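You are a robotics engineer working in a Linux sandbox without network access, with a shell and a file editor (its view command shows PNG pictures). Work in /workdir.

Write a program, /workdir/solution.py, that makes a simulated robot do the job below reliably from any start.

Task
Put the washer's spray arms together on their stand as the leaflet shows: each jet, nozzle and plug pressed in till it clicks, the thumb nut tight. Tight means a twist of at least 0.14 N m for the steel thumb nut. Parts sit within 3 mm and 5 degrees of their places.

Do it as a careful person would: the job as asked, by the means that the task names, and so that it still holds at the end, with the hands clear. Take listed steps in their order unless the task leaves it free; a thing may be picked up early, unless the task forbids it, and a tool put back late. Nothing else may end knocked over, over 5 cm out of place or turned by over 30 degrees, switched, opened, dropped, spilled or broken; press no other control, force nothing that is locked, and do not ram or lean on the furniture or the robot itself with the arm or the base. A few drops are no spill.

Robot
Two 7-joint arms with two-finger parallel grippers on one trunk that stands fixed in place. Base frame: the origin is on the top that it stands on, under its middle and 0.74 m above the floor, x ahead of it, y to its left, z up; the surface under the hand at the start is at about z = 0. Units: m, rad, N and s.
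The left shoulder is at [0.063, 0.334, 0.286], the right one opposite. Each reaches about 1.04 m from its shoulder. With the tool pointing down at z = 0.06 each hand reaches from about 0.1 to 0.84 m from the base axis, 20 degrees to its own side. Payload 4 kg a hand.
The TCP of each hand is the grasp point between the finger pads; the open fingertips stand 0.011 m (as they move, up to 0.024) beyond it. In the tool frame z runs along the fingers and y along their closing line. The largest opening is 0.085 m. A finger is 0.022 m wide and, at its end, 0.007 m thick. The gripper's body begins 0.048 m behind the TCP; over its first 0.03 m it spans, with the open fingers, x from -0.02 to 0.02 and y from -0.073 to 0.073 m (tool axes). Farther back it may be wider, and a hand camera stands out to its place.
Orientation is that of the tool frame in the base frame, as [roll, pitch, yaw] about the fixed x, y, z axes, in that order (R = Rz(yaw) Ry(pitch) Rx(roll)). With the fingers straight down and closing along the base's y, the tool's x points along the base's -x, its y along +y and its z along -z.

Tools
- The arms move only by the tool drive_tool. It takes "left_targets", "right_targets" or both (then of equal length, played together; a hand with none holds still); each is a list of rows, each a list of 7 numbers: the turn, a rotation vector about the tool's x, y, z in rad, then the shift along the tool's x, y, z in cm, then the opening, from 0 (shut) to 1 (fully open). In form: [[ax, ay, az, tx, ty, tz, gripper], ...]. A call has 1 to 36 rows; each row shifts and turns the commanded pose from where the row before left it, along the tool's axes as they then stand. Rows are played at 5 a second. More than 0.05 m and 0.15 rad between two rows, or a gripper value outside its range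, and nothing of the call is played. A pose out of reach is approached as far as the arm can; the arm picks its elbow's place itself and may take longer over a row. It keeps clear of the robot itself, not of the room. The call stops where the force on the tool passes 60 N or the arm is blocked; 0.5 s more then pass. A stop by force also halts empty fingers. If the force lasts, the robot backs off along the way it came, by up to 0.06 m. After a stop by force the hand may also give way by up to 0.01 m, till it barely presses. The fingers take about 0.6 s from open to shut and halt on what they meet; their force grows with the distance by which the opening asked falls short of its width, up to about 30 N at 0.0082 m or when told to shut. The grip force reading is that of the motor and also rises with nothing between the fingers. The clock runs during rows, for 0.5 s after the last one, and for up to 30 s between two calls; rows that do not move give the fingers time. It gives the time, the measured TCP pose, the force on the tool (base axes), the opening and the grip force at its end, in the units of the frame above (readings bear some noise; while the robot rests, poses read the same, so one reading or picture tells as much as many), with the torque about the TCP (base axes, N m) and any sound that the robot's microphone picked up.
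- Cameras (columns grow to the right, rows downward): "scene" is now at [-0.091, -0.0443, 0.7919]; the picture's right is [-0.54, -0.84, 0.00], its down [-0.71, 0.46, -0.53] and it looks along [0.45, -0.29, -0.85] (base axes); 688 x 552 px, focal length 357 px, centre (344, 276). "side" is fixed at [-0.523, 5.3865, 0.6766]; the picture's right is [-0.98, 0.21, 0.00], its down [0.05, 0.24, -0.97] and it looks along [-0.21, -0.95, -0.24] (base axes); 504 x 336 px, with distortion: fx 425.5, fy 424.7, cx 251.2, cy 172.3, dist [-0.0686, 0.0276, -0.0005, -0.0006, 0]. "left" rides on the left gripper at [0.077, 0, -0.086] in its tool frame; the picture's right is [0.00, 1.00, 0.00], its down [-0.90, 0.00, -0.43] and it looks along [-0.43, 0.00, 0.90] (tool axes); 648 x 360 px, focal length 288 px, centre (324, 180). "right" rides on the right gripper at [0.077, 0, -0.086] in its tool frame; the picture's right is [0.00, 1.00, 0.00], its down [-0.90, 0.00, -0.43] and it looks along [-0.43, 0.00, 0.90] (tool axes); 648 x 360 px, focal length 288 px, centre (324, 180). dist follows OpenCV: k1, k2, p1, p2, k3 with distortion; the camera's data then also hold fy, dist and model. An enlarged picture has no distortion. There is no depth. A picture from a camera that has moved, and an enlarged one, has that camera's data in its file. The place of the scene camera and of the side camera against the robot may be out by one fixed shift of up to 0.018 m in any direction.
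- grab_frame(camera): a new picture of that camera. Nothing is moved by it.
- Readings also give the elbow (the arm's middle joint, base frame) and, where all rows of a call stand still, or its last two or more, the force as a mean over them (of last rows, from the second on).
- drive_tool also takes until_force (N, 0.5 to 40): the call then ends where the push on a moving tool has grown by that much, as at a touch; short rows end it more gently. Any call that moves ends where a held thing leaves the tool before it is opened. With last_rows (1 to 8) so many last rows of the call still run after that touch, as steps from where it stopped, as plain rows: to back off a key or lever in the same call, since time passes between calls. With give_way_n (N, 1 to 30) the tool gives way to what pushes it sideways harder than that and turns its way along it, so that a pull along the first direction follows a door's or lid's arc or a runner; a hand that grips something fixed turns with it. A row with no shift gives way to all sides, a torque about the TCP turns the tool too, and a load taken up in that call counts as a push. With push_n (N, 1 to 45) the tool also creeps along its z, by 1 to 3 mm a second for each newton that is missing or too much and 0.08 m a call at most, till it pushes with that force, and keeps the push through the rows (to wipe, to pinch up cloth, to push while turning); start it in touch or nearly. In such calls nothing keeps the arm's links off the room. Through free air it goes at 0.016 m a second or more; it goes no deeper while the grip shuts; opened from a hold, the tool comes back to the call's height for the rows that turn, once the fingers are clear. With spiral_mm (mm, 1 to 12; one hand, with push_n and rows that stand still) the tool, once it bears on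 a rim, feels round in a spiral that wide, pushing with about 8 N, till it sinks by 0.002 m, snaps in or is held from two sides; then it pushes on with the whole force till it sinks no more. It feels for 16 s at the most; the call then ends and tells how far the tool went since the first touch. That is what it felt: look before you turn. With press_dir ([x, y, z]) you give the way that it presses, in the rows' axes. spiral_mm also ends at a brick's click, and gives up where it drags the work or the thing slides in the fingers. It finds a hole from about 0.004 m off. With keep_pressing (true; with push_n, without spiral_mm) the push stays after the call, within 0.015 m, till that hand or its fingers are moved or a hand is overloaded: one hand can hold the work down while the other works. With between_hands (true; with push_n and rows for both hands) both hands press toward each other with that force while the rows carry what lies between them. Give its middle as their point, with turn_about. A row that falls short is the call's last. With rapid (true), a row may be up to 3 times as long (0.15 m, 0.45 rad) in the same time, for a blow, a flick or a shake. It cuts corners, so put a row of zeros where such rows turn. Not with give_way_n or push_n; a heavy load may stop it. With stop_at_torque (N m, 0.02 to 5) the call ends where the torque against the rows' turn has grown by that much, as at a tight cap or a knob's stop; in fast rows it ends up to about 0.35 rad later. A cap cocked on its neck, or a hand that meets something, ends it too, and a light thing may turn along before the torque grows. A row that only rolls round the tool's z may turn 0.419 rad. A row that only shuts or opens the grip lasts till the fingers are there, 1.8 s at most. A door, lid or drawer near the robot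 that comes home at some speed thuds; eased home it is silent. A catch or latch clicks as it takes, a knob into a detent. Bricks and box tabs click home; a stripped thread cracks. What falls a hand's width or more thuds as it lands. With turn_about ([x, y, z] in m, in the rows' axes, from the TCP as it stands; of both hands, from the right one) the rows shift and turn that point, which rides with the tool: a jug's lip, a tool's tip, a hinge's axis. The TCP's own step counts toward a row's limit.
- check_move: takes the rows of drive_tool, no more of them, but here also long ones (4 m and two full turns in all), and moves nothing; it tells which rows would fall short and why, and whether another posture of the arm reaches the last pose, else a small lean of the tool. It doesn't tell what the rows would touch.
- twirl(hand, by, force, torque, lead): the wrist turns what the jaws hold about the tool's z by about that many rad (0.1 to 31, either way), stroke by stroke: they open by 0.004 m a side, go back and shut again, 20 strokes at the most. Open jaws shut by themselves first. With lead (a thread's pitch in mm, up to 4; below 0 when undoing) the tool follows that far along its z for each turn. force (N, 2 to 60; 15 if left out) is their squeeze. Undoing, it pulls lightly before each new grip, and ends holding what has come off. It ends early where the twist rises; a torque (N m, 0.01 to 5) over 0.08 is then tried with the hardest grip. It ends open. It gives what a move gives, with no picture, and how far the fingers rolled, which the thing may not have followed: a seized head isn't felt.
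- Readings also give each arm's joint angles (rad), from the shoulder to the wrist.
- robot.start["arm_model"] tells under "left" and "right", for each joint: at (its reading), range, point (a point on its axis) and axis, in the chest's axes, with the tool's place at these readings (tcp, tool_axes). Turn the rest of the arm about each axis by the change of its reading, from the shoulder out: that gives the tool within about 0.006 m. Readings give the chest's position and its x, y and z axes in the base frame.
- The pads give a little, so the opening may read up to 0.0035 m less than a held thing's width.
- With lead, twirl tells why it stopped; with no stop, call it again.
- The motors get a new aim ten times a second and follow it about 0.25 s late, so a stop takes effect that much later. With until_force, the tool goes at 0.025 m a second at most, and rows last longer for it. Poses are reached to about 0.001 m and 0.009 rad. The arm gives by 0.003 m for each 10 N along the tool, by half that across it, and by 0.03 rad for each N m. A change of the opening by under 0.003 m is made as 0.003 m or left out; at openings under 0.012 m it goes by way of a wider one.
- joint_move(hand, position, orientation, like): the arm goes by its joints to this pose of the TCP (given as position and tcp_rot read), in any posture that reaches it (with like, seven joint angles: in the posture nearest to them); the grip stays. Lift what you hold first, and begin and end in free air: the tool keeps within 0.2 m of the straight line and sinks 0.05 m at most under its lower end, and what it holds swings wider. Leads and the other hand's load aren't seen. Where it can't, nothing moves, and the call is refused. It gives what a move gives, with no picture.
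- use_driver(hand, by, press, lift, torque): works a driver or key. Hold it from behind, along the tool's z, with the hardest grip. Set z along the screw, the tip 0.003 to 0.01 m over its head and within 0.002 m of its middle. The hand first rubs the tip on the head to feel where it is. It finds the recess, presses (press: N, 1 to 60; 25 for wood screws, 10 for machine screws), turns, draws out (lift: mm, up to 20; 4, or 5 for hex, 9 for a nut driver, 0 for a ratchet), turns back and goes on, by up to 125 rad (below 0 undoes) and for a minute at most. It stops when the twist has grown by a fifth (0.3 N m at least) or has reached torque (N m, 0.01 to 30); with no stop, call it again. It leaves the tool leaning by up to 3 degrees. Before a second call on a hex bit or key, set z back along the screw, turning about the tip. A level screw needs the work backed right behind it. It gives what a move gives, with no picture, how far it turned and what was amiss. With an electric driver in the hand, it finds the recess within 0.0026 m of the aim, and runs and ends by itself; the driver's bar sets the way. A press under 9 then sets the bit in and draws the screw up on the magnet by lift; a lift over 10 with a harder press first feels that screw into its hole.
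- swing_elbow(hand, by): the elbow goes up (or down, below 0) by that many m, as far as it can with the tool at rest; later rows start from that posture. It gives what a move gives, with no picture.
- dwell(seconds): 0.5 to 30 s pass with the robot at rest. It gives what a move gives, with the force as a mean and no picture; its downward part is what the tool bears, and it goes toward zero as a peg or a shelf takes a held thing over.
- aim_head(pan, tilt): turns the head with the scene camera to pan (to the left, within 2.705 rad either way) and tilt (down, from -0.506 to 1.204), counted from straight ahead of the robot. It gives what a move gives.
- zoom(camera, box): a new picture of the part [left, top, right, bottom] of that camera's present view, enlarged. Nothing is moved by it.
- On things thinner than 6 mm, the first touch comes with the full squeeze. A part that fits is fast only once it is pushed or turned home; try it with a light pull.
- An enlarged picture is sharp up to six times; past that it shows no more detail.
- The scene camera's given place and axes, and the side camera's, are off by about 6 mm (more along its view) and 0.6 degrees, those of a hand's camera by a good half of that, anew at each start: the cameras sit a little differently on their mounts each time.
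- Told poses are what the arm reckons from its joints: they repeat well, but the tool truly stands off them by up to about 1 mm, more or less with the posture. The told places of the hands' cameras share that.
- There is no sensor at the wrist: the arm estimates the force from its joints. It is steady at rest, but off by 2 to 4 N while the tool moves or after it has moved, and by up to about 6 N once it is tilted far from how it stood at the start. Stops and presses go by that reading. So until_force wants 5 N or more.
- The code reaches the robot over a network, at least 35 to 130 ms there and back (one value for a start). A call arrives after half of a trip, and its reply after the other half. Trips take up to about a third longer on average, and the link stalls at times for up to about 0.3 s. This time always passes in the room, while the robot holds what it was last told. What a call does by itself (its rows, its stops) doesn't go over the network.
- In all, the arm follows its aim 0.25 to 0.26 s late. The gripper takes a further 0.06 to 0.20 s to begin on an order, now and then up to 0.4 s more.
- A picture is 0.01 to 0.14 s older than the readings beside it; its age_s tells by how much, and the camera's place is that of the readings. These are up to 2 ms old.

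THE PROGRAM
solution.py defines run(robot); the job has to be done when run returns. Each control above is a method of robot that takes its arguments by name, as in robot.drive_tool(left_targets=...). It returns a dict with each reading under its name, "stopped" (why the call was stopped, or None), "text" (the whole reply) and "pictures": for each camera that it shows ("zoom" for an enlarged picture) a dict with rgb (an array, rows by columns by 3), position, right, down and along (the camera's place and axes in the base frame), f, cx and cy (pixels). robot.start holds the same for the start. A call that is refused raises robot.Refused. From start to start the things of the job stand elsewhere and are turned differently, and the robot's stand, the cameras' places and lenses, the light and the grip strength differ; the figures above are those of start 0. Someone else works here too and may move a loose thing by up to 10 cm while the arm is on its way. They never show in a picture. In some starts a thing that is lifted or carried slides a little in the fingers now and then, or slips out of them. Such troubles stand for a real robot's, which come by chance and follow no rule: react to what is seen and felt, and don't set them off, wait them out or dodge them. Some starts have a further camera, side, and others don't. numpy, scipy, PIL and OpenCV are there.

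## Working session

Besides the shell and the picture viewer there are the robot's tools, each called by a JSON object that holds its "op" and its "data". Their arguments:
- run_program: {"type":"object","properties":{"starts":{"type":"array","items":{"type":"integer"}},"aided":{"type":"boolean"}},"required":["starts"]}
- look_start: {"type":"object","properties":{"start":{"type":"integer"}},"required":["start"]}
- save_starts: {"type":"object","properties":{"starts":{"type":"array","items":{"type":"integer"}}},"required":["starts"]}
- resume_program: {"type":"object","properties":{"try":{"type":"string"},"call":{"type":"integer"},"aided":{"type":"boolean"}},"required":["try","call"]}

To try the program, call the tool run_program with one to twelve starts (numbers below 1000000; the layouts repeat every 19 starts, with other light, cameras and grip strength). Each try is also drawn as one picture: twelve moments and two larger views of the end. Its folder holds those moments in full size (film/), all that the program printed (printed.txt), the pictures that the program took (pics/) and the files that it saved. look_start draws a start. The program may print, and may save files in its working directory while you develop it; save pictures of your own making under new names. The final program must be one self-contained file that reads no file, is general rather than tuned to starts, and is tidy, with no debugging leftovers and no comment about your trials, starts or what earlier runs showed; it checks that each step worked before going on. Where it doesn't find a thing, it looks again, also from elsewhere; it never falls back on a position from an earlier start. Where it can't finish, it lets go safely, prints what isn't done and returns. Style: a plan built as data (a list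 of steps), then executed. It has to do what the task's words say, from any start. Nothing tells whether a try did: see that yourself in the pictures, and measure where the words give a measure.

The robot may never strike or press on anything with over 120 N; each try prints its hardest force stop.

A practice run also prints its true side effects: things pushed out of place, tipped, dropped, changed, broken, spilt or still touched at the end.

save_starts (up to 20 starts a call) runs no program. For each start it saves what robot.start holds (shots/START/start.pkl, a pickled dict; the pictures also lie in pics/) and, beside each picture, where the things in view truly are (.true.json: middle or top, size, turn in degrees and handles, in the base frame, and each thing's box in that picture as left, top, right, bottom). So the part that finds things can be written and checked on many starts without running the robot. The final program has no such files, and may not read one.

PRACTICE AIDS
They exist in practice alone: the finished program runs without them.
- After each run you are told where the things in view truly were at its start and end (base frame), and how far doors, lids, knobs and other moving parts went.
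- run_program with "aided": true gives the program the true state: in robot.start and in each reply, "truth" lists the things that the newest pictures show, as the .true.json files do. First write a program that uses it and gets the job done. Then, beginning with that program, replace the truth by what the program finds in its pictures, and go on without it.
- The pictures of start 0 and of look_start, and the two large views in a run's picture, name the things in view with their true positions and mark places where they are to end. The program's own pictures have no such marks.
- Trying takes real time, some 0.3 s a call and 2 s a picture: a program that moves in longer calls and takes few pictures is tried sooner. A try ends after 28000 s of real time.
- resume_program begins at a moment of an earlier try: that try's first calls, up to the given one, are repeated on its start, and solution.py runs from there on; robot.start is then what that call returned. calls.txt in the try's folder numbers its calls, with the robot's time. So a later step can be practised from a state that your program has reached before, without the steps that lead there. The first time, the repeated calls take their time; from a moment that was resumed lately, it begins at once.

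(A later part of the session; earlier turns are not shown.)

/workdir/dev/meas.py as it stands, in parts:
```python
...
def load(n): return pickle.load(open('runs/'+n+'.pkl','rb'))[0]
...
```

```bash
cd /workdir && ls -la . src dev runs && wc -l src/*.py && cat src/00_head.py src/10_geometry.py src/20_view.py src/30_solids.py
```

```text
.:
total 68
drwxr-xr-x  8 agent agent  4096 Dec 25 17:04 .
drwxr-xr-x 22 root  root   4096 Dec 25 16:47 ..
drwxr-xr-x  2 agent agent  4096 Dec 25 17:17 dev
-rw-r--r--  1 agent agent   944 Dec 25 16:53 dump.py
drwxr-xr-x  2 agent agent  4096 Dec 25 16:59 pics
drwxr-xr-x 10 agent agent  4096 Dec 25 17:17 runs
drwxr-xr-x 21 agent agent  4096 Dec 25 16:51 shots
-rw-r--r--  1 agent agent 31290 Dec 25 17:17 solution.py
drwxr-xr-x  2 agent agent  4096 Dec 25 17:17 src
drwxr-xr-x  3 agent agent  4096 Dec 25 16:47 start0

dev:
total 52
drwxr-xr-x 2 agent agent 4096 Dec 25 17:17 .
drwxr-xr-x 8 agent agent 4096 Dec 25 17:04 ..
-rw-r--r-- 1 agent agent 2227 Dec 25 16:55 base0.py
-rw-r--r-- 1 agent agent 1801 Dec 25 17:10 base1.py
-rwxr-xr-x 1 agent agent  299 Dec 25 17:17 build.sh
-rw-r--r-- 1 agent agent  649 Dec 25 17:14 env.py
-rw-r--r-- 1 agent agent 1615 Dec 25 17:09 iktest.py
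-rw-r--r-- 1 agent agent 3362 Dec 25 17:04 meas.py
-rw-r--r-- 1 agent agent  632 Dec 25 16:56 mont.py
-rw-r--r-- 1 agent agent 1146 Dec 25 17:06 noise.py
-rw-r--r-- 1 agent agent 2821 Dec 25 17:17 survey_exp.py
-rw-r--r-- 1 agent agent 1211 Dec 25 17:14 t1.py
-rw-r--r-- 1 agent agent  997 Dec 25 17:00 tri.py

runs:
total 40
drwxr-xr-x 10 agent agent 4096 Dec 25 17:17 .
drwxr-xr-x  8 agent agent 4096 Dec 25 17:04 ..
drwxr-xr-x  4 agent agent 4096 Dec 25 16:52 002_start0
drwxr-xr-x  4 agent agent 4096 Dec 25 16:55 003_start0
drwxr-xr-x  4 agent agent 4096 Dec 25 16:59 004_start0
drwxr-xr-x  4 agent agent 4096 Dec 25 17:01 005_start0
drwxr-xr-x  4 agent agent 4096 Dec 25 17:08 006_start0
drwxr-xr-x  4 agent agent 4096 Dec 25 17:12 007_start0
drwxr-xr-x  4 agent agent 4096 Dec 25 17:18 008_start0
drwxr-xr-x  4 agent agent 4096 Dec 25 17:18 008_start9

src:
total 52
drwxr-xr-x 2 agent agent 4096 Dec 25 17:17 .
drwxr-xr-x 8 agent agent 4096 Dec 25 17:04 ..
-rw-r--r-- 1 agent agent  264 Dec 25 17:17 00_head.py
-rw-r--r-- 1 agent agent 2781 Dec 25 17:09 10_geometry.py
-rw-r--r-- 1 agent agent 2997 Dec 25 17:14 20_view.py
-rw-r--r-- 1 agent agent 4380 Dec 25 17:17 30_solids.py
-rw-r--r-- 1 agent agent 8602 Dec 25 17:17 40_robot_model.py
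-rw-r--r-- 1 agent agent 9434 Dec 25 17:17 60_arm.py
   10 src/00_head.py
   92 src/10_geometry.py
   68 src/20_view.py
   84 src/30_solids.py
  164 src/40_robot_model.py
  215 src/60_arm.py
  633 total
"""Put the washer's spray arms together on their stand, as the leaflet shows."""
import functools
import itertools
import math
from collections import namedtuple

import cv2
import numpy as np
from scipy import ndimage
from scipy.spatial.transform import Rotation
# ---------------------------------------------------------------- geometry

UP = np.array([0.0, 0.0, 1.0])
TOOL_DOWN = np.diag([-1.0, 1.0, -1.0])


def unit(v):
    v = np.asarray(v, float)
    return v / (np.linalg.norm(v, axis=-1, keepdims=True) + 1e-12)


def wrap(angle, period=2 * math.pi):
    return (angle + period / 2) % period - period / 2


def heading(angle):
    return np.array([math.cos(angle), math.sin(angle), 0.0])


def turn(vector):
    """The rotation matrix of a rotation vector."""
    return cv2.Rodrigues(np.asarray(vector, float))[0]


def turn_of(matrix):
    """The rotation vector of a rotation matrix."""
    skew = np.array([matrix[2, 1] - matrix[1, 2], matrix[0, 2] - matrix[2, 0], matrix[1, 0] - matrix[0, 1]]) / 2
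    sine, cosine = math.sqrt(skew @ skew), (matrix[0, 0] + matrix[1, 1] + matrix[2, 2] - 1) / 2
    if cosine < -0.99:
        return Rotation.from_matrix(matrix).as_rotvec()
    return skew * (math.atan2(sine, cosine) / sine) if sine > 1e-9 else skew


def about_z(angle):
    c, s = math.cos(angle), math.sin(angle)
    return np.array([[c, -s, 0.0], [s, c, 0.0], [0.0, 0.0, 1.0]])


def about_y(angle):
    c, s = math.cos(angle), math.sin(angle)
    return np.array([[c, 0.0, s], [0.0, 1.0, 0.0], [-s, 0.0, c]])


def tool_axes(yaw, lean=0.0):
    """Fingers down, the camera on the side `yaw`; a positive lean lifts the camera's side."""
    return about_z(yaw + math.pi) @ TOOL_DOWN @ about_y(lean)


class Pose:
    """A frame: its origin p and its axes, the columns of R."""

    def __init__(self, p=(0.0, 0.0, 0.0), R=None):
        self.p = np.array(p, float)
        self.R = np.eye(3) if R is None else R

    def __mul__(self, other):
        return Pose(self.p + self.R @ other.p, self.R @ other.R)

    def inverse(self):
        return Pose(-self.R.T @ self.p, self.R.T)

    def out(self, points):
        """Points of this frame, in the parent frame."""
        return np.asarray(points, float) @ self.R.T + self.p

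    def into(self, points):
        """Points of the parent frame, in this frame."""
        return (np.asarray(points, float) - self.p) @ self.R

    def shifted(self, shift):
        return Pose(self.p + shift, self.R)

    def raised(self, height):
        return self.shifted(height * UP)

    def at_height(self, z):
        return self.raised(z - self.p[2])

    @property
    def yaw(self):
        return math.atan2(self.R[1, 0], self.R[0, 0])


def flat_pose(x, y, yaw=0.0, z=0.0):
    return Pose((x, y, z), about_z(yaw))


def axis_pose(origin, axis):
    """A frame whose z runs along `axis`, and whose y is level."""
    z = unit(axis)
    y = unit(np.cross(UP, z)) if abs(z[2]) < 0.9999 else np.array([0.0, 1.0, 0.0])
    return Pose(origin, np.column_stack([np.cross(y, z), y, z]))
# ---------------------------------------------------------------- pictures

CAMERA_MOUNT = Pose((0.077, 0.0, -0.086), np.column_stack(
    [(0.0, 1.0, 0.0), unit((-0.903, 0.0, -0.43)), unit((-0.43, 0.0, 0.903))]))


def told_pose(picture):
    """A picture's camera frame as the robot tells it: x right, y down, z along the view."""
    u, _, vt = np.linalg.svd(np.column_stack([picture["right"], picture["down"], picture["along"]]))
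    return Pose(picture["position"], u @ vt)


class View:
    """A picture and the camera that took it; for a hand camera also the tool's pose and opening."""

    def __init__(self, picture, eye, tool=None, opening=None):
        self.rgb = np.asarray(picture["rgb"])[..., :3].astype(np.float32)
        self.height, self.width = self.rgb.shape[:2]
        self.f = float(picture["f"])
        self.centre = np.array([picture["cx"], picture["cy"]], float) - 0.5
        self.eye, self.tool, self.opening = eye, tool, opening
        self.log = np.log(cv2.GaussianBlur(self.rgb, (0, 0), 0.7) + 6.0)

    def pixels(self, points):
        local = self.eye.into(points)
        return self.centre + self.f * local[..., :2] / np.maximum(local[..., 2:], 1e-3)

    def rays(self, pixels):
        flat = (np.asarray(pixels, float) - self.centre) / self.f
        return np.concatenate([flat, np.ones_like(flat[..., :1])], -1) @ self.eye.R.T

    def on_plane(self, pixels, z):
        rays = self.rays(pixels)
        return self.eye.p + rays * (z - self.eye.p[2]) / np.minimum(rays[..., 2:], -1e-3)

    def holds(self, pixels, border=1.0):
        u, v = pixels[..., 0], pixels[..., 1]
        return (u >= border) & (u <= self.width - 1 - border) & (v >= border) & (v <= self.height - 1 - border)

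    def pixel_size(self, point):
        """The length in the room that one pixel spans at that point."""
        return float(self.eye.into(point)[2]) / self.f

    def sample(self, image, pixels):
        """The values of an image of this view at pixels given as rows by columns by 2."""
        pixels = np.clip(pixels, -1e4, 1e4).astype(np.float32)
        return cv2.remap(image, pixels[..., 0], pixels[..., 1], cv2.INTER_LINEAR, borderMode=cv2.BORDER_REPLICATE)


class Chart:
    """A level grid of square cells; rows run along x, columns along y."""

    def __init__(self, low, high, cell):
        self.low, self.cell = np.array(low[:2], float), cell
        self.shape = tuple(np.maximum(np.ceil((np.array(high[:2]) - self.low) / cell), 1).astype(int))

    def points(self, z):
        return self.place(np.stack(np.indices(self.shape), -1), z)

    def place(self, cells, z):
        xy = self.low + self.cell * np.asarray(cells, float)
        return np.concatenate([xy, np.full_like(xy[..., :1], z)], -1)


def shades(log_rgb):
    """Brightness, red against blue, and green against both, of colours given as logarithms."""
    red, green, blue = np.moveaxis(log_rgb, -1, 0)
    return (red + green + blue) / 3, red - blue, green - (red + blue) / 2
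# ---------------------------------------------------------------- solids

Solid = namedtuple("Solid", "pose half is_round margin")


def block(frame, low, high, margin=0.0):
    """A box between two corners of a frame."""
    low, high = np.array(low, float), np.array(high, float)
    return Solid(Pose(frame.out((low + high) / 2), frame.R), np.abs(high - low) / 2, False, margin)


def drum(frame, radius, bottom, top, margin=0.0):
    """A cylinder round a frame's z."""
    centre = frame.out((0.0, 0.0, (bottom + top) / 2))
    return Solid(Pose(centre, frame.R), np.array([radius, radius, (top - bottom) / 2]), True, margin)


def rod(a, b, radius, margin=0.0):
    a, b = np.array(a, float), np.array(b, float)
    return drum(axis_pose(a, b - a), radius, 0.0, np.linalg.norm(b - a), margin)


def moved(solids, frame):
    return [solid._replace(pose=frame * solid.pose) for solid in solids]


def surface(solid, spacing):
    """Points spread over the surface of a solid."""
    ticks = [np.linspace(-h, h, max(2, math.ceil(2 * h / spacing) + 1)) for h in solid.half]
    if solid.is_round:
        radius = solid.half[0]
        angles = np.linspace(0, 2 * math.pi, max(8, math.ceil(2 * math.pi * radius / spacing)), endpoint=False)
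        points = [(radius * math.cos(a), radius * math.sin(a), z) for a in angles for z in ticks[2]]
        points += [(0.0, 0.0, ticks[2][0]), (0.0, 0.0, ticks[2][-1])]
    else:
        points = np.stack(np.meshgrid(*ticks), -1).reshape(-1, 3)
        points = points[np.isclose(np.abs(points), solid.half).any(1)]
    return solid.pose.out(points)


class Solids:
    """A set of solids, to measure distances to and to test lines of sight against."""

    def __init__(self, solids):
        self.origins = np.array([s.pose.p for s in solids]).reshape(-1, 3)
        self.axes = np.array([s.pose.R for s in solids]).reshape(-1, 3, 3)
        self.halves = np.array([s.half for s in solids]).reshape(-1, 3)
        self.is_round = np.array([s.is_round for s in solids], bool)
        self.margins = np.array([s.margin for s in solids])

    def distances(self, points, which=slice(None)):
        """Solids by points: the distance between them, less the solid's margin."""
        local = (points[None] - self.origins[which, None]) @ self.axes[which]
        over = np.abs(local) - self.halves[which, None]
        is_round = self.is_round[which]
        radial = np.hypot(local[is_round, :, 0], local[is_round, :, 1]) - self.halves[which][is_round, :1]
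        over[is_round, :, 0], over[is_round, :, 1] = radial, -1.0
        outside = np.maximum(over, 0.0)
        depth = np.minimum(np.maximum(np.maximum(over[..., 0], over[..., 1]), over[..., 2]), 0.0)
        return np.sqrt(np.einsum("ijk,ijk->ij", outside, outside)) + depth - self.margins[which, None]

    def clearance(self, points, radii=0.0, enough=0.03):
        """The least gap between balls and the solids; no more than `enough` is told."""
        middle = (points.min(0) + points.max(0)) / 2
        reach = (np.linalg.norm(points - middle, axis=1) + radii).max()
        near = self.distances(middle[None])[:, 0] < reach + enough
        return min(enough, (self.distances(points, near) - radii).min()) if near.any() else enough

    def hide(self, eye, points, grow=0.0):
        """Which of the points cannot be seen from `eye`."""
        flat = np.reshape(points, (-1, 3))
        hidden = np.zeros(len(flat), bool)
        for origin, axes, half, is_round in zip(self.origins, self.axes, self.halves + grow, self.is_round):
            start, ray = (eye - origin) @ axes, (flat - eye) @ axes + 1e-12
            first, second = (-half - start) / ray, (half - start) / ray
            enter, leave = np.minimum(first, second), np.maximum(first, second)
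            if is_round:
                a, b = ray[:, 0] ** 2 + ray[:, 1] ** 2, ray[:, :2] @ start[:2]
                square = b * b - a * (start[:2] @ start[:2] - half[0] ** 2)
                root = np.sign(square) * np.sqrt(np.abs(square))
                enter[:, :2], leave[:, :2] = ((-b - root) / a)[:, None], ((-b + root) / a)[:, None]
            enter = np.maximum(np.maximum(enter[:, 0], enter[:, 1]), np.maximum(enter[:, 2], 0.0))
            hidden |= enter < np.minimum(np.minimum(leave[:, 0], leave[:, 1]), np.minimum(leave[:, 2], 1.0))
        return hidden.reshape(np.shape(points)[:-1])
```

```bash
cd /workdir && cat src/40_robot_model.py src/60_arm.py
```

```text
# ---------------------------------------------------------------- the robot's shape and kinematics

WIDEST = 0.085
PAD_HALF_WIDTH, PAD_THICKNESS, PAD_LENGTH = 0.011, 0.007, 0.0375
LINK_RADII = (0.056, 0.052, 0.048)


def fingertip(opening):
    """How far the fingertips stand beyond the TCP."""
    return math.sqrt(0.05715 ** 2 - (opening / 2 - 0.005) ** 2) - 0.0328


def finger_solids(opening):
    tip, inner, tool = fingertip(opening), opening / 2, Pose()
    solids = []
    for side in (1, -1):
        solids += [block(tool, (-PAD_HALF_WIDTH, side * inner, tip - PAD_LENGTH),
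                         (PAD_HALF_WIDTH, side * (inner + PAD_THICKNESS), tip)),
                   block(tool, (-0.0085, side * (inner + PAD_THICKNESS), tip - PAD_LENGTH),
                         (0.0085, side * (inner + 0.0135), tip - 0.0065))]
    return solids


def palm_solids(opening):
    """The finger links and the palm, in the tool's frame."""
    tip, inner, tool = fingertip(opening), opening / 2, Pose()
    solids = [block(tool, (-0.019, -0.04, -0.1), (0.019, 0.04, -0.062)),
              block(tool, (-0.019, -0.02, -0.062), (0.019, 0.02, -0.046))]
    for side in (1, -1):
        hinge, knee = (0.0, side * (inner + 0.008), tip - 0.043), (0.0, side * (inner + 0.025), tip - 0.052)
        knuckle = (0.0, side * (0.057 + 0.11 * opening), -0.062 - 0.25 * opening)
        for a, b, half_width in ((hinge, knee, 0.0135), (knee, knuckle, 0.0135),
                                 (knuckle, (0.0, side * 0.03, -0.088), 0.008),
                                 (hinge, (0.0, side * 0.0127, -0.083), 0.0195)):
            length = np.linalg.norm(np.subtract(b, a))
            along = unit(np.subtract(b, a))
            frame = Pose(a, np.column_stack([(1.0, 0.0, 0.0), np.cross(along, (1.0, 0.0, 0.0)), along]))
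            solids.append(block(frame, (-half_width, -0.006, -0.005), (half_width, 0.006, length + 0.005)))
    return solids


def wrist_solids():
    """The gripper's body, and the cameras and the box that stand out from it, in the tool's frame."""
    tool = Pose()
    return [drum(tool, 0.039, -0.2, -0.098),
            block(tool, (-0.056, -0.019, -0.118), (-0.031, 0.019, -0.08)),
            block(CAMERA_MOUNT, (-0.015, -0.014, -0.027), (0.015, 0.014, -0.001)),
            rod((0.037, 0.0, -0.118), (0.07, 0.0, -0.103), 0.007),
            block(tool, (0.036, -0.046, -0.166), (0.081, 0.046, -0.134))]


@functools.lru_cache(maxsize=None)
def hand_balls(opening_mm):
    """The hand as clusters of (points, radius) in the tool's frame: fingers, palm and wrist."""
    opening = opening_mm / 1000
    return [(np.vstack([surface(solid, spacing) for solid in solids]), radius)
            for solids, spacing, radius in ((finger_solids(opening), 0.0075, 0.0),
                                            (palm_solids(opening), 0.014, 0.002),
                                            (wrist_solids(), 0.018, 0.004))]


class Chain:
    """The kinematics of one arm."""

    def __init__(self, model, chest):
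        self.axes = unit(model["axis"]) @ chest.R.T
        self.points = chest.out(model["point"])
        self.zero = np.array(model["at"])
        self.limits = np.array(model["range"])
        self.tool = chest * Pose(model["tcp"], Rotation.from_matrix(np.transpose(model["tool_axes"])).as_matrix())
        self.shoulder = self.points[1]
        self.upper, self.fore, self.hand = np.linalg.norm(
            np.diff([self.shoulder, self.points[3], self.points[5], self.tool.p], axis=0), axis=1)

    def forward(self, joints):
        """The tool's pose, the joints' places and the Jacobian."""
        R, shift, axes, points = np.eye(3), np.zeros(3), np.empty((7, 3)), np.empty((7, 3))
        for i, angle in enumerate(joints - self.zero):
            axes[i], points[i] = R @ self.axes[i], shift + R @ self.points[i]
            R = R @ turn(self.axes[i] * angle)
            shift = points[i] - R @ self.points[i]
        tool = Pose(shift, R) * self.tool
        return tool, points, np.vstack([np.cross(axes, tool.p - points).T, axes.T])

    def follow(self, joints, goal):
        """The joints after the least motion that brings the tool to a pose close by, and the joints' places.
        None where that leads out of reach or to a joint's end."""
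        for _ in range(8):
            tool, points, jacobian = self.forward(joints)
            error = np.concatenate([goal.p - tool.p, turn_of(goal.R @ tool.R.T)])
            if np.abs(error).max() < 0.002:
                return joints, points
            step = jacobian.T @ np.linalg.solve(jacobian @ jacobian.T + 2e-4 * np.eye(6), error)
            step *= min(1.0, 0.3 / np.abs(step).max())
            slack = np.minimum(joints + step - self.limits[:, 0], self.limits[:, 1] - joints - step)
            before = np.minimum(joints - self.limits[:, 0], self.limits[:, 1] - joints)
            if np.any((slack < 0.03) & (slack < before - 0.01)):
                return None
            joints = joints + step
        return None

    def elbow_up(self, pose):
        """Elbow, wrist and how far the joints are from their ends (rad), with the elbow as high as it goes."""
        wrist = pose.p - self.hand * pose.R[:, 2]
        span = np.linalg.norm(wrist - self.shoulder)
        cosine = (span ** 2 - self.upper ** 2 - self.fore ** 2) / (2 * self.upper * self.fore)
        if abs(cosine) >= 1:
            return None, wrist, -1.0
        bend, line = math.acos(cosine), (wrist - self.shoulder) / span
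        elbow = (self.shoulder + line * self.upper * (self.upper + self.fore * cosine) / span
                 + unit(UP - line * line[2]) * self.upper * self.fore * math.sin(bend) / span)
        wrist_bend = math.acos(np.clip(unit(wrist - elbow) @ pose.R[:, 2], -1, 1))
        return elbow, wrist, min(self.limits[3, 1] - bend, bend - 0.2, self.limits[5, 1] - wrist_bend)

    def swivel(self, joints):
        """How far the elbow is swung from its highest place, in m."""
        tool, points, _ = self.forward(joints)
        elbow = self.elbow_up(tool)[0]
        return 0.0 if elbow is None else float(np.linalg.norm(elbow - points[3]))

    def links(self, elbow, wrist, pose):
        """Upper arm, forearm and wrist as (from, to, radius)."""
        flange = pose.out((0.0, 0.0, -0.2))
        return list(zip((self.shoulder, elbow, wrist), (elbow, wrist, flange), LINK_RADII))


def link_balls(links):
    steps = np.linspace(0.0, 1.0, 9)[:, None]
    return (np.vstack([a + steps * (b - a) for a, b, _ in links]),
            np.repeat([radius for _, _, radius in links], len(steps)))


def yaw_and_lean(pose):
    return math.atan2(pose.R[0, 1], -pose.R[1, 1]), math.atan2(pose.R[2, 0], -pose.R[2, 2])


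def straight(start, goal, step=0.045, angle=0.14):
    """Poses along the straight way to a goal."""
    shift, rotation = goal.p - start.p, turn_of(start.R.T @ goal.R)
    count = max(1, math.ceil(np.linalg.norm(shift) / step), math.ceil(np.linalg.norm(rotation) / angle))
    return [Pose(start.p + shift * k / count, start.R @ turn(rotation * k / count)) for k in range(1, count + 1)]


def sweep(start, goal, long_way, pivot, righted):
    """Poses from start to goal that turn about the upright the short or the long way round,
    straight or in an arc about `pivot`, and `righted` with the fingers down halfway."""
    (yaw0, lean0), (yaw1, lean1) = yaw_and_lean(start), yaw_and_lean(goal)
    swing = wrap(yaw1 - yaw0)
    swing -= long_way * math.copysign(2 * math.pi, swing)
    rolls = [turn_of(tool_axes(y, lean).T @ pose.R) for y, lean, pose in ((yaw0, lean0, start), (yaw1, lean1, goal))]
    t = np.linspace(0.0, 1.0, 121)
    points = start.p + t[:, None] * (goal.p - start.p)
    if pivot is not None:
        a, b = (complex(*(pose.p - pivot)[:2]) for pose in (start, goal))
        arc = a * np.exp(t * np.log(b / a))
        points[:, 0], points[:, 1] = pivot[0] + arc.real, pivot[1] + arc.imag
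    leans = np.interp(t, (0, 0.3, 0.7, 1), (lean0, 0, 0, lean1)) if righted else lean0 + t * (lean1 - lean0)
    rows = np.maximum(np.linalg.norm(np.diff(points, axis=0), axis=1) / 0.046,
                      np.hypot(np.diff(leans), (abs(swing) + np.linalg.norm(rolls[1] - rolls[0])) * t[1]) / 0.142)
    rows = np.concatenate([[0.0], np.cumsum(rows + 1e-9)])
    marks = np.interp(np.linspace(0, rows[-1], math.ceil(rows[-1]) + 1)[1:], rows, t)
    return [Pose([np.interp(m, t, points[:, k]) for k in range(3)],
                 tool_axes(yaw0 + m * swing, np.interp(m, t, leans)) @ turn((1 - m) * rolls[0] + m * rolls[1]))
            for m in marks]
# ---------------------------------------------------------------- one arm


class Setback(Exception):
    """A step did not work this time."""


class Arm:
    """One arm with its hand and camera: plans its ways, drives it and keeps its readings."""

    def __init__(self, robot, side, readings, bench):
        self.robot, self.side, self.readings, self.bench = robot, side, readings, bench
        chest = Pose(readings["chest position"], np.transpose(readings["chest axes"]))
        self.chain = Chain(readings["arm_model"][side], chest)
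        self.mount = CAMERA_MOUNT
        self.aim = self.measured()
        self.drift = np.zeros(3)
        self.grip = self.opening = self.width
        self.load = None
        self.other = None
        self.note_camera(readings["pictures"].get(side))

    # readings

    def reading(self, name):
        return self.readings[f"{self.side}_{name}"]

    def measured(self):
        return Pose(self.reading("position"), Rotation.from_euler("xyz", self.reading("tcp_rot")).as_matrix())

    @property
    def pose(self):
        """Where the tool is, in the frame in which the pictures are measured."""
        return self.aim.shifted(self.drift)

    @property
    def joints(self):
        return np.array(self.reading("joint angles"))

    @property
    def width(self):
        return self.reading("gripper_width")

    @property
    def force(self):
        return np.array(self.reading("force"))

    def call(self, control, **arguments):
        reply = getattr(self.robot, control)(**arguments)
        self.readings.update((key, value) for key, value in reply.items() if key != "pictures")
        return reply

    # pictures

    def note_camera(self, picture):
        """The tool's pose as a picture's camera tells it, which is steadier than the tool's own reading."""
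        if picture is None:
            return None
        tool = told_pose(picture) * CAMERA_MOUNT.inverse()
        if np.linalg.norm(tool.p - self.aim.p) < 0.005:
            self.drift = tool.p - self.aim.p
        return tool

    def look(self, box):
        picture = self.call("zoom", camera=self.side, box=[float(edge) for edge in box])["pictures"]["zoom"]
        tool = self.note_camera(picture)
        return View(picture, tool * self.mount, tool, self.width)

    # room

    def solids(self):
        tool, points, _ = self.chain.forward(self.joints)
        hand = finger_solids(self.width) + palm_solids(self.width) + wrist_solids()
        links = [rod(a - 0.03 * unit(b - a), b + 0.03 * unit(b - a), radius)
                 for a, b, radius in self.chain.links(points[3], points[5], tool)]
        return [solid._replace(margin=0.015) for solid in moved(hand, self.pose) + links]

    def obstacles(self, without=(), with_other=True):
        """What the hand, and what the arm's links, have to keep off."""
        shared = self.bench.solids(without) + [self.other.foot()] + (self.other.solids() if with_other else [])
        return Solids(shared + [self.foot()]), Solids(shared)

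    def foot(self):
        return drum(Pose((*self.chain.points[0][:2], 0.0)), 0.055, 0.0, self.chain.shoulder[2] + 0.06, 0.008)

    def hand_gap(self, pose, opening, solids, load=None):
        """The least gap between the hand with its load and the solids, or the table under all but the fingers."""
        clusters = hand_balls(round(opening * 1000))
        gap = min(pose.out(points)[:, 2].min() - radius for points, radius in clusters[1:])
        for points, radius in clusters + ([] if load is None else [(load, 0.0)]):
            gap = min(gap, solids.clearance(pose.out(points), radius))
            if gap < 0:
                break
        return gap

    def ease(self, pose, obstacles):
        """How far the joints are from their ends at a pose, in rad; below zero where the arm cannot take it."""
        elbow, wrist, slack = self.chain.elbow_up(pose)
        if slack > 0 and obstacles[1].clearance(*link_balls(self.chain.links(elbow, wrist, pose))) < 0.01:
            return -1.0
        return slack

    def joints_along(self, joints, poses, solids):
        """The joints at the end of a way, or None if the arm cannot follow it with its links in the clear."""
        for pose in poses:
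            reached = self.chain.follow(joints, pose)
            if reached is None:
                return None
            joints, points = reached
            if solids.clearance(*link_balls(self.chain.links(points[3], points[5], pose))) < 0.0:
                return None
        return joints

    def ways(self, start, goal, opening, solids, load):
        """Ways to a goal that keep the hand in the clear: up, across and down; the low and short ones first."""
        def free(poses, gap):
            return all(self.hand_gap(pose, opening, solids, load) >= gap for pose in poses)

        def halved(first, poses):
            return [straight(a, b, 1.0, 0.075)[0] for a, b in zip([first] + poses, poses)]

        near = np.linalg.norm(goal.p - start.p) < 0.05 and np.linalg.norm(turn_of(start.R.T @ goal.R)) < 0.3
        if near and free(straight(start, goal, 0.01), min(0.001, self.hand_gap(start, opening, solids, load))):
            yield straight(start, goal)
        lowest = max(start.p[2], goal.p[2], 0.06)
        heights = [lowest] + [z for z in (0.09, 0.13, 0.18, 0.24, 0.31, 0.38) if z > lowest + 0.015]
        found = []
        for height, long_way, righted, pivot in itertools.product(
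                heights, (False, True), (False, True), (None, self.chain.shoulder)):
            top, over = start.at_height(height), goal.at_height(height)
            across = sweep(top, over, long_way, pivot, righted)
            up = straight(start, top) if height > start.p[2] + 1e-4 else []
            down = straight(over, goal) if height > goal.p[2] + 1e-4 else []
            found.append((len(up + across + down) + 40 * height + (pivot is not None), up, top, across, down))
        for _, up, top, across, down in sorted(found, key=lambda way: way[0]):
            if (free(across[::-1], 0.012) and free(halved(top, across), 0.012)
                    and free(up[:-1] + halved(start, up), 0.0) and free(down + halved(across[-1], down), 0.0)):
                yield up + across + down

    def route(self, goal, then=(), opening=None, without=()):
        """A way to a goal that the arm can follow, with the poses `then` after it; None if there is none."""
        for_hand, for_links = self.obstacles(without)
        opening = max(self.opening, opening or 0.0)
        after = [pose for a, b in zip((goal, *then), then) for pose in straight(a, b)]
        refusals = 0
        for way in itertools.islice(self.ways(self.pose, goal, opening, for_hand, self.load), 24):
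            if self.joints_along(self.joints, way + after, for_links) is None:
                continue
            if self.in_reach(way + after):
                return way
            refusals += 1
            if refusals == 3:
                break
        return None

    def in_reach(self, poses):
        stride = math.ceil(len(poses) / 35)
        rows = self.rows(poses[stride - 1:-1:stride] + poses[-1:])
        return "fall short" not in self.call("check_move", **{f"{self.side}_targets": rows})["text"]

    # motion

    def rows(self, poses):
        rows, last = [], self.pose
        for pose in poses:
            step = last.inverse() * pose
            rows.append([float(x) for x in (*turn_of(step.R), *(100 * step.p), min(1.0, self.grip / WIDEST))])
            last = pose
        return rows

    def drive(self, poses, **options):
        """Play poses as rows. The reply of the last call; its "stopped" tells of a touch or a blocked way."""
        for first in range(0, len(poses), 36):
            some = poses[first:first + 36]
            reply = self.call("drive_tool", **{f"{self.side}_targets": self.rows(some)}, **options)
            self.aim = some[-1].shifted(-self.drift)
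            if "out of reach" in reply["text"]:
                reply["stopped"] = "out of reach"
            if reply["stopped"] or "push_n" in options:
                self.resume()
                break
        return reply

    def resume(self):
        """Take up the tool's pose after a call that ended somewhere else than its rows."""
        measured = self.measured()
        turned = np.linalg.norm(turn_of(self.aim.R.T @ measured.R)) > 0.012
        self.aim = Pose(measured.p, measured.R if turned else self.aim.R)

    def move(self, poses):
        reply = self.drive(poses)
        if reply["stopped"]:
            raise Setback(f"the {self.side} arm was stopped: {reply['stopped']}")

    def slide(self, goal, step=0.045):
        self.move(straight(self.pose, goal, step))

        self.grip = opening
        self.move([self.pose])
        self.opening = max(self.width, opening)

    def raise_elbow(self):
        if self.chain.swivel(self.joints) > 0.09:
            self.call("swing_elbow", hand=self.side, by=0.3)

    def travel(self, goal, then=(), opening=None, without=()):
        """Go to a goal by a safe way, the fingers going to `opening` meanwhile. False if there is no such way."""
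        way = self.route(goal, then, opening, without)
        if way is None:
            return False
        if opening is not None:
            self.grip = self.opening = opening
        self.move(way)
        return True
```

```bash
cd /workdir && cat dev/env.py dev/build.sh dev/mont.py dev/survey_exp.py dev/base1.py
```

```text
import glob,pickle,json,time,sys
from PIL import Image
for _f in sorted(glob.glob('/workdir/src/*.py')): exec(compile(open(_f).read(),_f,'exec'))
np.set_printoptions(precision=3,suppress=True,linewidth=170)
def start(s): return pickle.load(open(f'/workdir/shots/{s}/start.pkl','rb'))
def sheet(ims,cols,out='/workdir/pics/m.png'):
    h=max(i.shape[0] for i in ims);w=max(i.shape[1] for i in ims);W=np.zeros((h*((len(ims)+cols-1)//cols),w*cols,3),np.uint8)
    for k,i in enumerate(ims):
        if i.ndim==2:i=np.dstack([i]*3)
        W[k//cols*h:k//cols*h+i.shape[0],k%cols*w:k%cols*w+i.shape[1]]=np.clip(i,0,255)
    Image.fromarray(W).save(out)
#!/bin/bash
cd /workdir; python3 - "$@" <<'P'
import glob,sys
parts=[open(f).read().strip('\n') for f in sorted(glob.glob('src/*.py'))+sys.argv[1:]]
open('solution.py','w').write(parts[0]+'\n\n'+'\n\n\n'.join(parts[1:])+'\n')
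P
python3 -c "import ast;ast.parse(open('/workdir/solution.py').read())"
import sys
from PIL import Image, ImageDraw
def mont(files,out,cols=2,scale=1.0,label=True):
    ims=[Image.open(f).convert('RGB') for f in files]
    ims=[m.resize((int(m.width*scale),int(m.height*scale)),Image.LANCZOS) for m in ims]
    w=max(m.width for m in ims);h=max(m.height for m in ims)
    W=Image.new('RGB',(w*cols,h*((len(ims)+cols-1)//cols)))
    for i,m in enumerate(ims):
        if label: ImageDraw.Draw(m).text((3,3),files[i].split('/')[-1],fill=(255,255,0))
        W.paste(m,((i%cols)*w,(i//cols)*h))
    W.save(out)
if __name__=='__main__':
    mont(sys.argv[4:],sys.argv[1],int(sys.argv[2]),float(sys.argv[3]))
import pickle,time
from PIL import Image
class Bench0:
    def solids(s,without=()):
        S=s.stand
        return [block(S,(.41,-1,0),(.6,2,1.5)),block(S,(-1,-.8,0),(1,-.63,1.5)),block(S,(.12,-.32,0),(.42,.32,.27)),block(S,(-.11,-.14,0),(.11,.14,.12)),
          block(S,(-.2,.66,0),(.42,1.5,.28)),block(Pose(),(-.16,-.055,0),(.06,.055,.9))]
def run(robot):
    rd=dict(robot.start);b=Bench0();A={h:Arm(robot,h,rd,b) for h in('left','right')};A['left'].other=A['right'];A['right'].other=A['left']
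    p=rd['pictures']['scene'];v=View(p,told_pose(p));ch=Chart((.1,-.8),(.7,.5),.004)
    L=v.sample(v.log,v.pixels(ch.points(.006)));L-=np.median(L.reshape(-1,3),0);br,w,g=shades(L)
    plate=np.clip((-w-0.06)/0.1,0,1)*(br<0.05)*(br>-1.0)*(w>-0.6)
    k=np.abs(np.stack(np.indices((91,91)),-1)*.004-.18);d=np.maximum(k[...,0]-.105,k[...,1]-.135)
    K=(d<0)/np.sum(d<0)-((d>0.004)&(d<.03))/np.sum((d>0.004)&(d<.03))
    S=cv2.filter2D(plate.astype(np.float32),-1,K.astype(np.float32),borderType=cv2.BORDER_CONSTANT)
    b.stand=S=flat_pose(*ch.place(np.unravel_index(S.argmax(),S.shape),0)[:2])
    data=[];n=[0]
    def shot(a,box,tag):
        r=a.call('zoom',camera=a.side,box=box);p=r['pictures']['zoom'];a.note_camera(p)
        data.append(dict(tag=tag,side=a.side,pic=p,width=a.width,aim=(a.aim.p,a.aim.R),tcp=a.reading('position'),q=a.joints,truth=r.get('truth')))
    def view(a,X,yaws,height=.36,lean=.27,opening=None):
        for yaw in yaws:
            R=tool_axes(yaw,lean);eye=Pose((0,0,0),R)*CAMERA_MOUNT;ray=eye.R@[0,-70/288,1];T=Pose(np.array(X)-eye.p+ray*(height+eye.p[2])/ray[2],R)
            t=time.time()
            if a.ease(T,a.obstacles())>0.05 and a.travel(T,opening=opening):
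                print('view',a.side,np.round(X,2),round(yaw,2),'clk',rd['clock'],'real %.1f'%(time.time()-t),a.joints,round(a.chain.swivel(a.joints),3));return True
            print('  no',a.side,np.round(X,2),round(yaw,2),'%.1f'%(time.time()-t))
        return False
    def park(a):
        y=np.clip(a.chain.shoulder[1]*1.3,S.p[1]-.48,1);print('park',a.side,a.travel(Pose((.36,y,.40),tool_axes(yaw_and_lean(a.pose)[0]))))
    for a in A.values(): shot(a,[130,190,518,360],'open')
    park(A['left'])
    for side,Y in(('right',-.22),('left',.27)):
        a=A[side]
        if side=='left': park(A['right'])
        for X in(.17,-.04,-.25):
            if view(a,S.out((X,Y,0)),(math.pi,0,math.pi/2,-math.pi/2) if X>0 else (0,math.pi,math.pi/2,-math.pi/2),opening=.04 if X<0 else None):
                shot(a,[0,0,396,220],'scan');shot(a,[252,0,648,220],'scan')
                if -.1<X<0: shot(a,[216,185,432,305],'half')
        a.set_grip(0);shot(a,[243,185,405,275],'shut')
    data.append(dict(tag='meta',stand=S.p,start={k:v for k,v in robot.start.items()}))
    pickle.dump(data,open('data.pkl','wb'))
import time,pickle
from PIL import Image
np.set_printoptions(precision=1, suppress=True, linewidth=160)
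def tip(w): return math.sqrt(.05715**2-(w/2-.005)**2)-.0326
class H:
    def __init__(s,robot,h,g=1.):
        s.r=robot;s.h=h;s.st=dict(robot.start);s.g=g;s.cmd=s.meas()
    def meas(s): return Pose(s.st[s.h+'_position'],Rotation.from_euler('xyz',s.st[s.h+'_tcp_rot']).as_matrix())
    def rep(s,tag,r):
        s.st.update(r);h=s.h
        extra=[l for l in r['text'].split('\n') if not any(l.startswith(k) for k in('clock','left','right_','chest','head','right joints'))]
        print(tag,r['clock'],s.meas().p*1000,'F',r[h+'_force'],'T',r[h+'_torque'],'w',r[h+'_gripper_width'],r[h+'_finger_force'],extra); return r
    def go(s,*Ts,g=None,step=.045,tag='go',**k):
        if g is not None: s.g=g
        rows=[]
        for T in Ts:
            a=s.cmd;w=turn_of(a.R.T@T.R);d=T.p-a.p;n=int(max(1,np.ceil(np.linalg.norm(d)/step),np.ceil(np.linalg.norm(w)/.14)))
            for i in range(n): rows.append([float(x) for x in(*(w/n),*((a.R@turn(w*i/n)).T@d/n*100),s.g)])
            s.cmd=T
        for i in range(0,len(rows),36): r=s.rep(tag,s.r.drive_tool(**{s.h+'_targets':rows[i:i+36]},**k))
        if r['stopped'] or 'push_n' in k: s.cmd=Pose(s.meas().p,s.cmd.R)
        return r
    def grip(s,w): return s.go(s.cmd,g=w/.085,tag='grip')
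    def pic(s,name,box=[243,150,405,240]):
        p=s.r.zoom(camera=s.h,box=box)['pictures']['zoom'];Image.fromarray(p['rgb']).save(name+'.png');pickle.dump((p,{k:v for k,v in s.st.items() if k!='pictures'}),open(name+'.pkl','wb'))
    def truth(s,n):
        r=s.r.grab_frame(camera='scene')
        print([(t['centre'],t['yaw'],t['tilt']) for t in r['truth'] if n in t['name']])
def corner_at(X,R,w): return Pose(np.array(X)-R@[-.011,0,tip(w)],R)
```

View /workdir/start0/pics/000_scene.png

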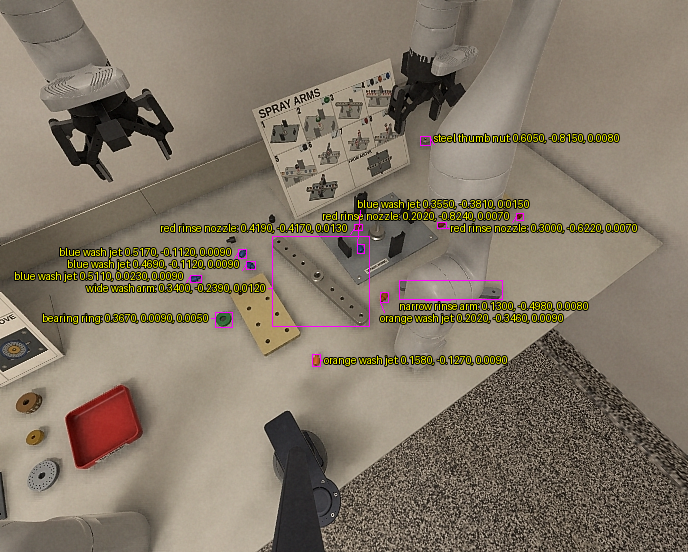

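```bash
cd /workdir && ls runs/008_start0 runs/008_start0/pics | head -60; python3 - <<'P'
import json
d=json.load(open('shots/0/pics/000_scene.true.json')) if False else None
import glob
print(glob.glob('shots/0/*'),glob.glob('shots/0/*/*'))
P
```

```text
runs/008_start0:
calls.txt
data.pkl
film
film.png
pics
printed.txt
solution.py

runs/008_start0/pics:
000_left.json
000_left.png
000_right.json
000_right.png
000_scene.json
000_scene.png
000_side.json
000_side.png
001_zoom.json
001_zoom.png
002_zoom.json
002_zoom.png
006_zoom.json
006_zoom.png
007_zoom.json
007_zoom.png
010_zoom.json
010_zoom.png
011_zoom.json
011_zoom.png
012_zoom.json
012_zoom.png
016_zoom.json
016_zoom.png
017_zoom.json
017_zoom.png
019_zoom.json
019_zoom.png
025_zoom.json
025_zoom.png
026_zoom.json
026_zoom.png
027_zoom.json
027_zoom.png
031_zoom.json
031_zoom.png
032_zoom.json
032_zoom.png
034_zoom.json
034_zoom.png
['shots/0/start.pkl', 'shots/0/pics'] ['shots/0/pics/000_scene.png', 'shots/0/pics/000_left.json', 'shots/0/pics/000_left.png', 'shots/0/pics/000_side.true.json', 'shots/0/pics/000_scene.json', 'shots/0/pics/000_scene.true.json', 'shots/0/pics/000_right.true.json', 'shots/0/pics/000_right.png', 'shots/0/pics/000_left.true.json', 'shots/0/pics/000_side.json', 'shots/0/pics/000_right.json', 'shots/0/pics/000_side.png']
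```

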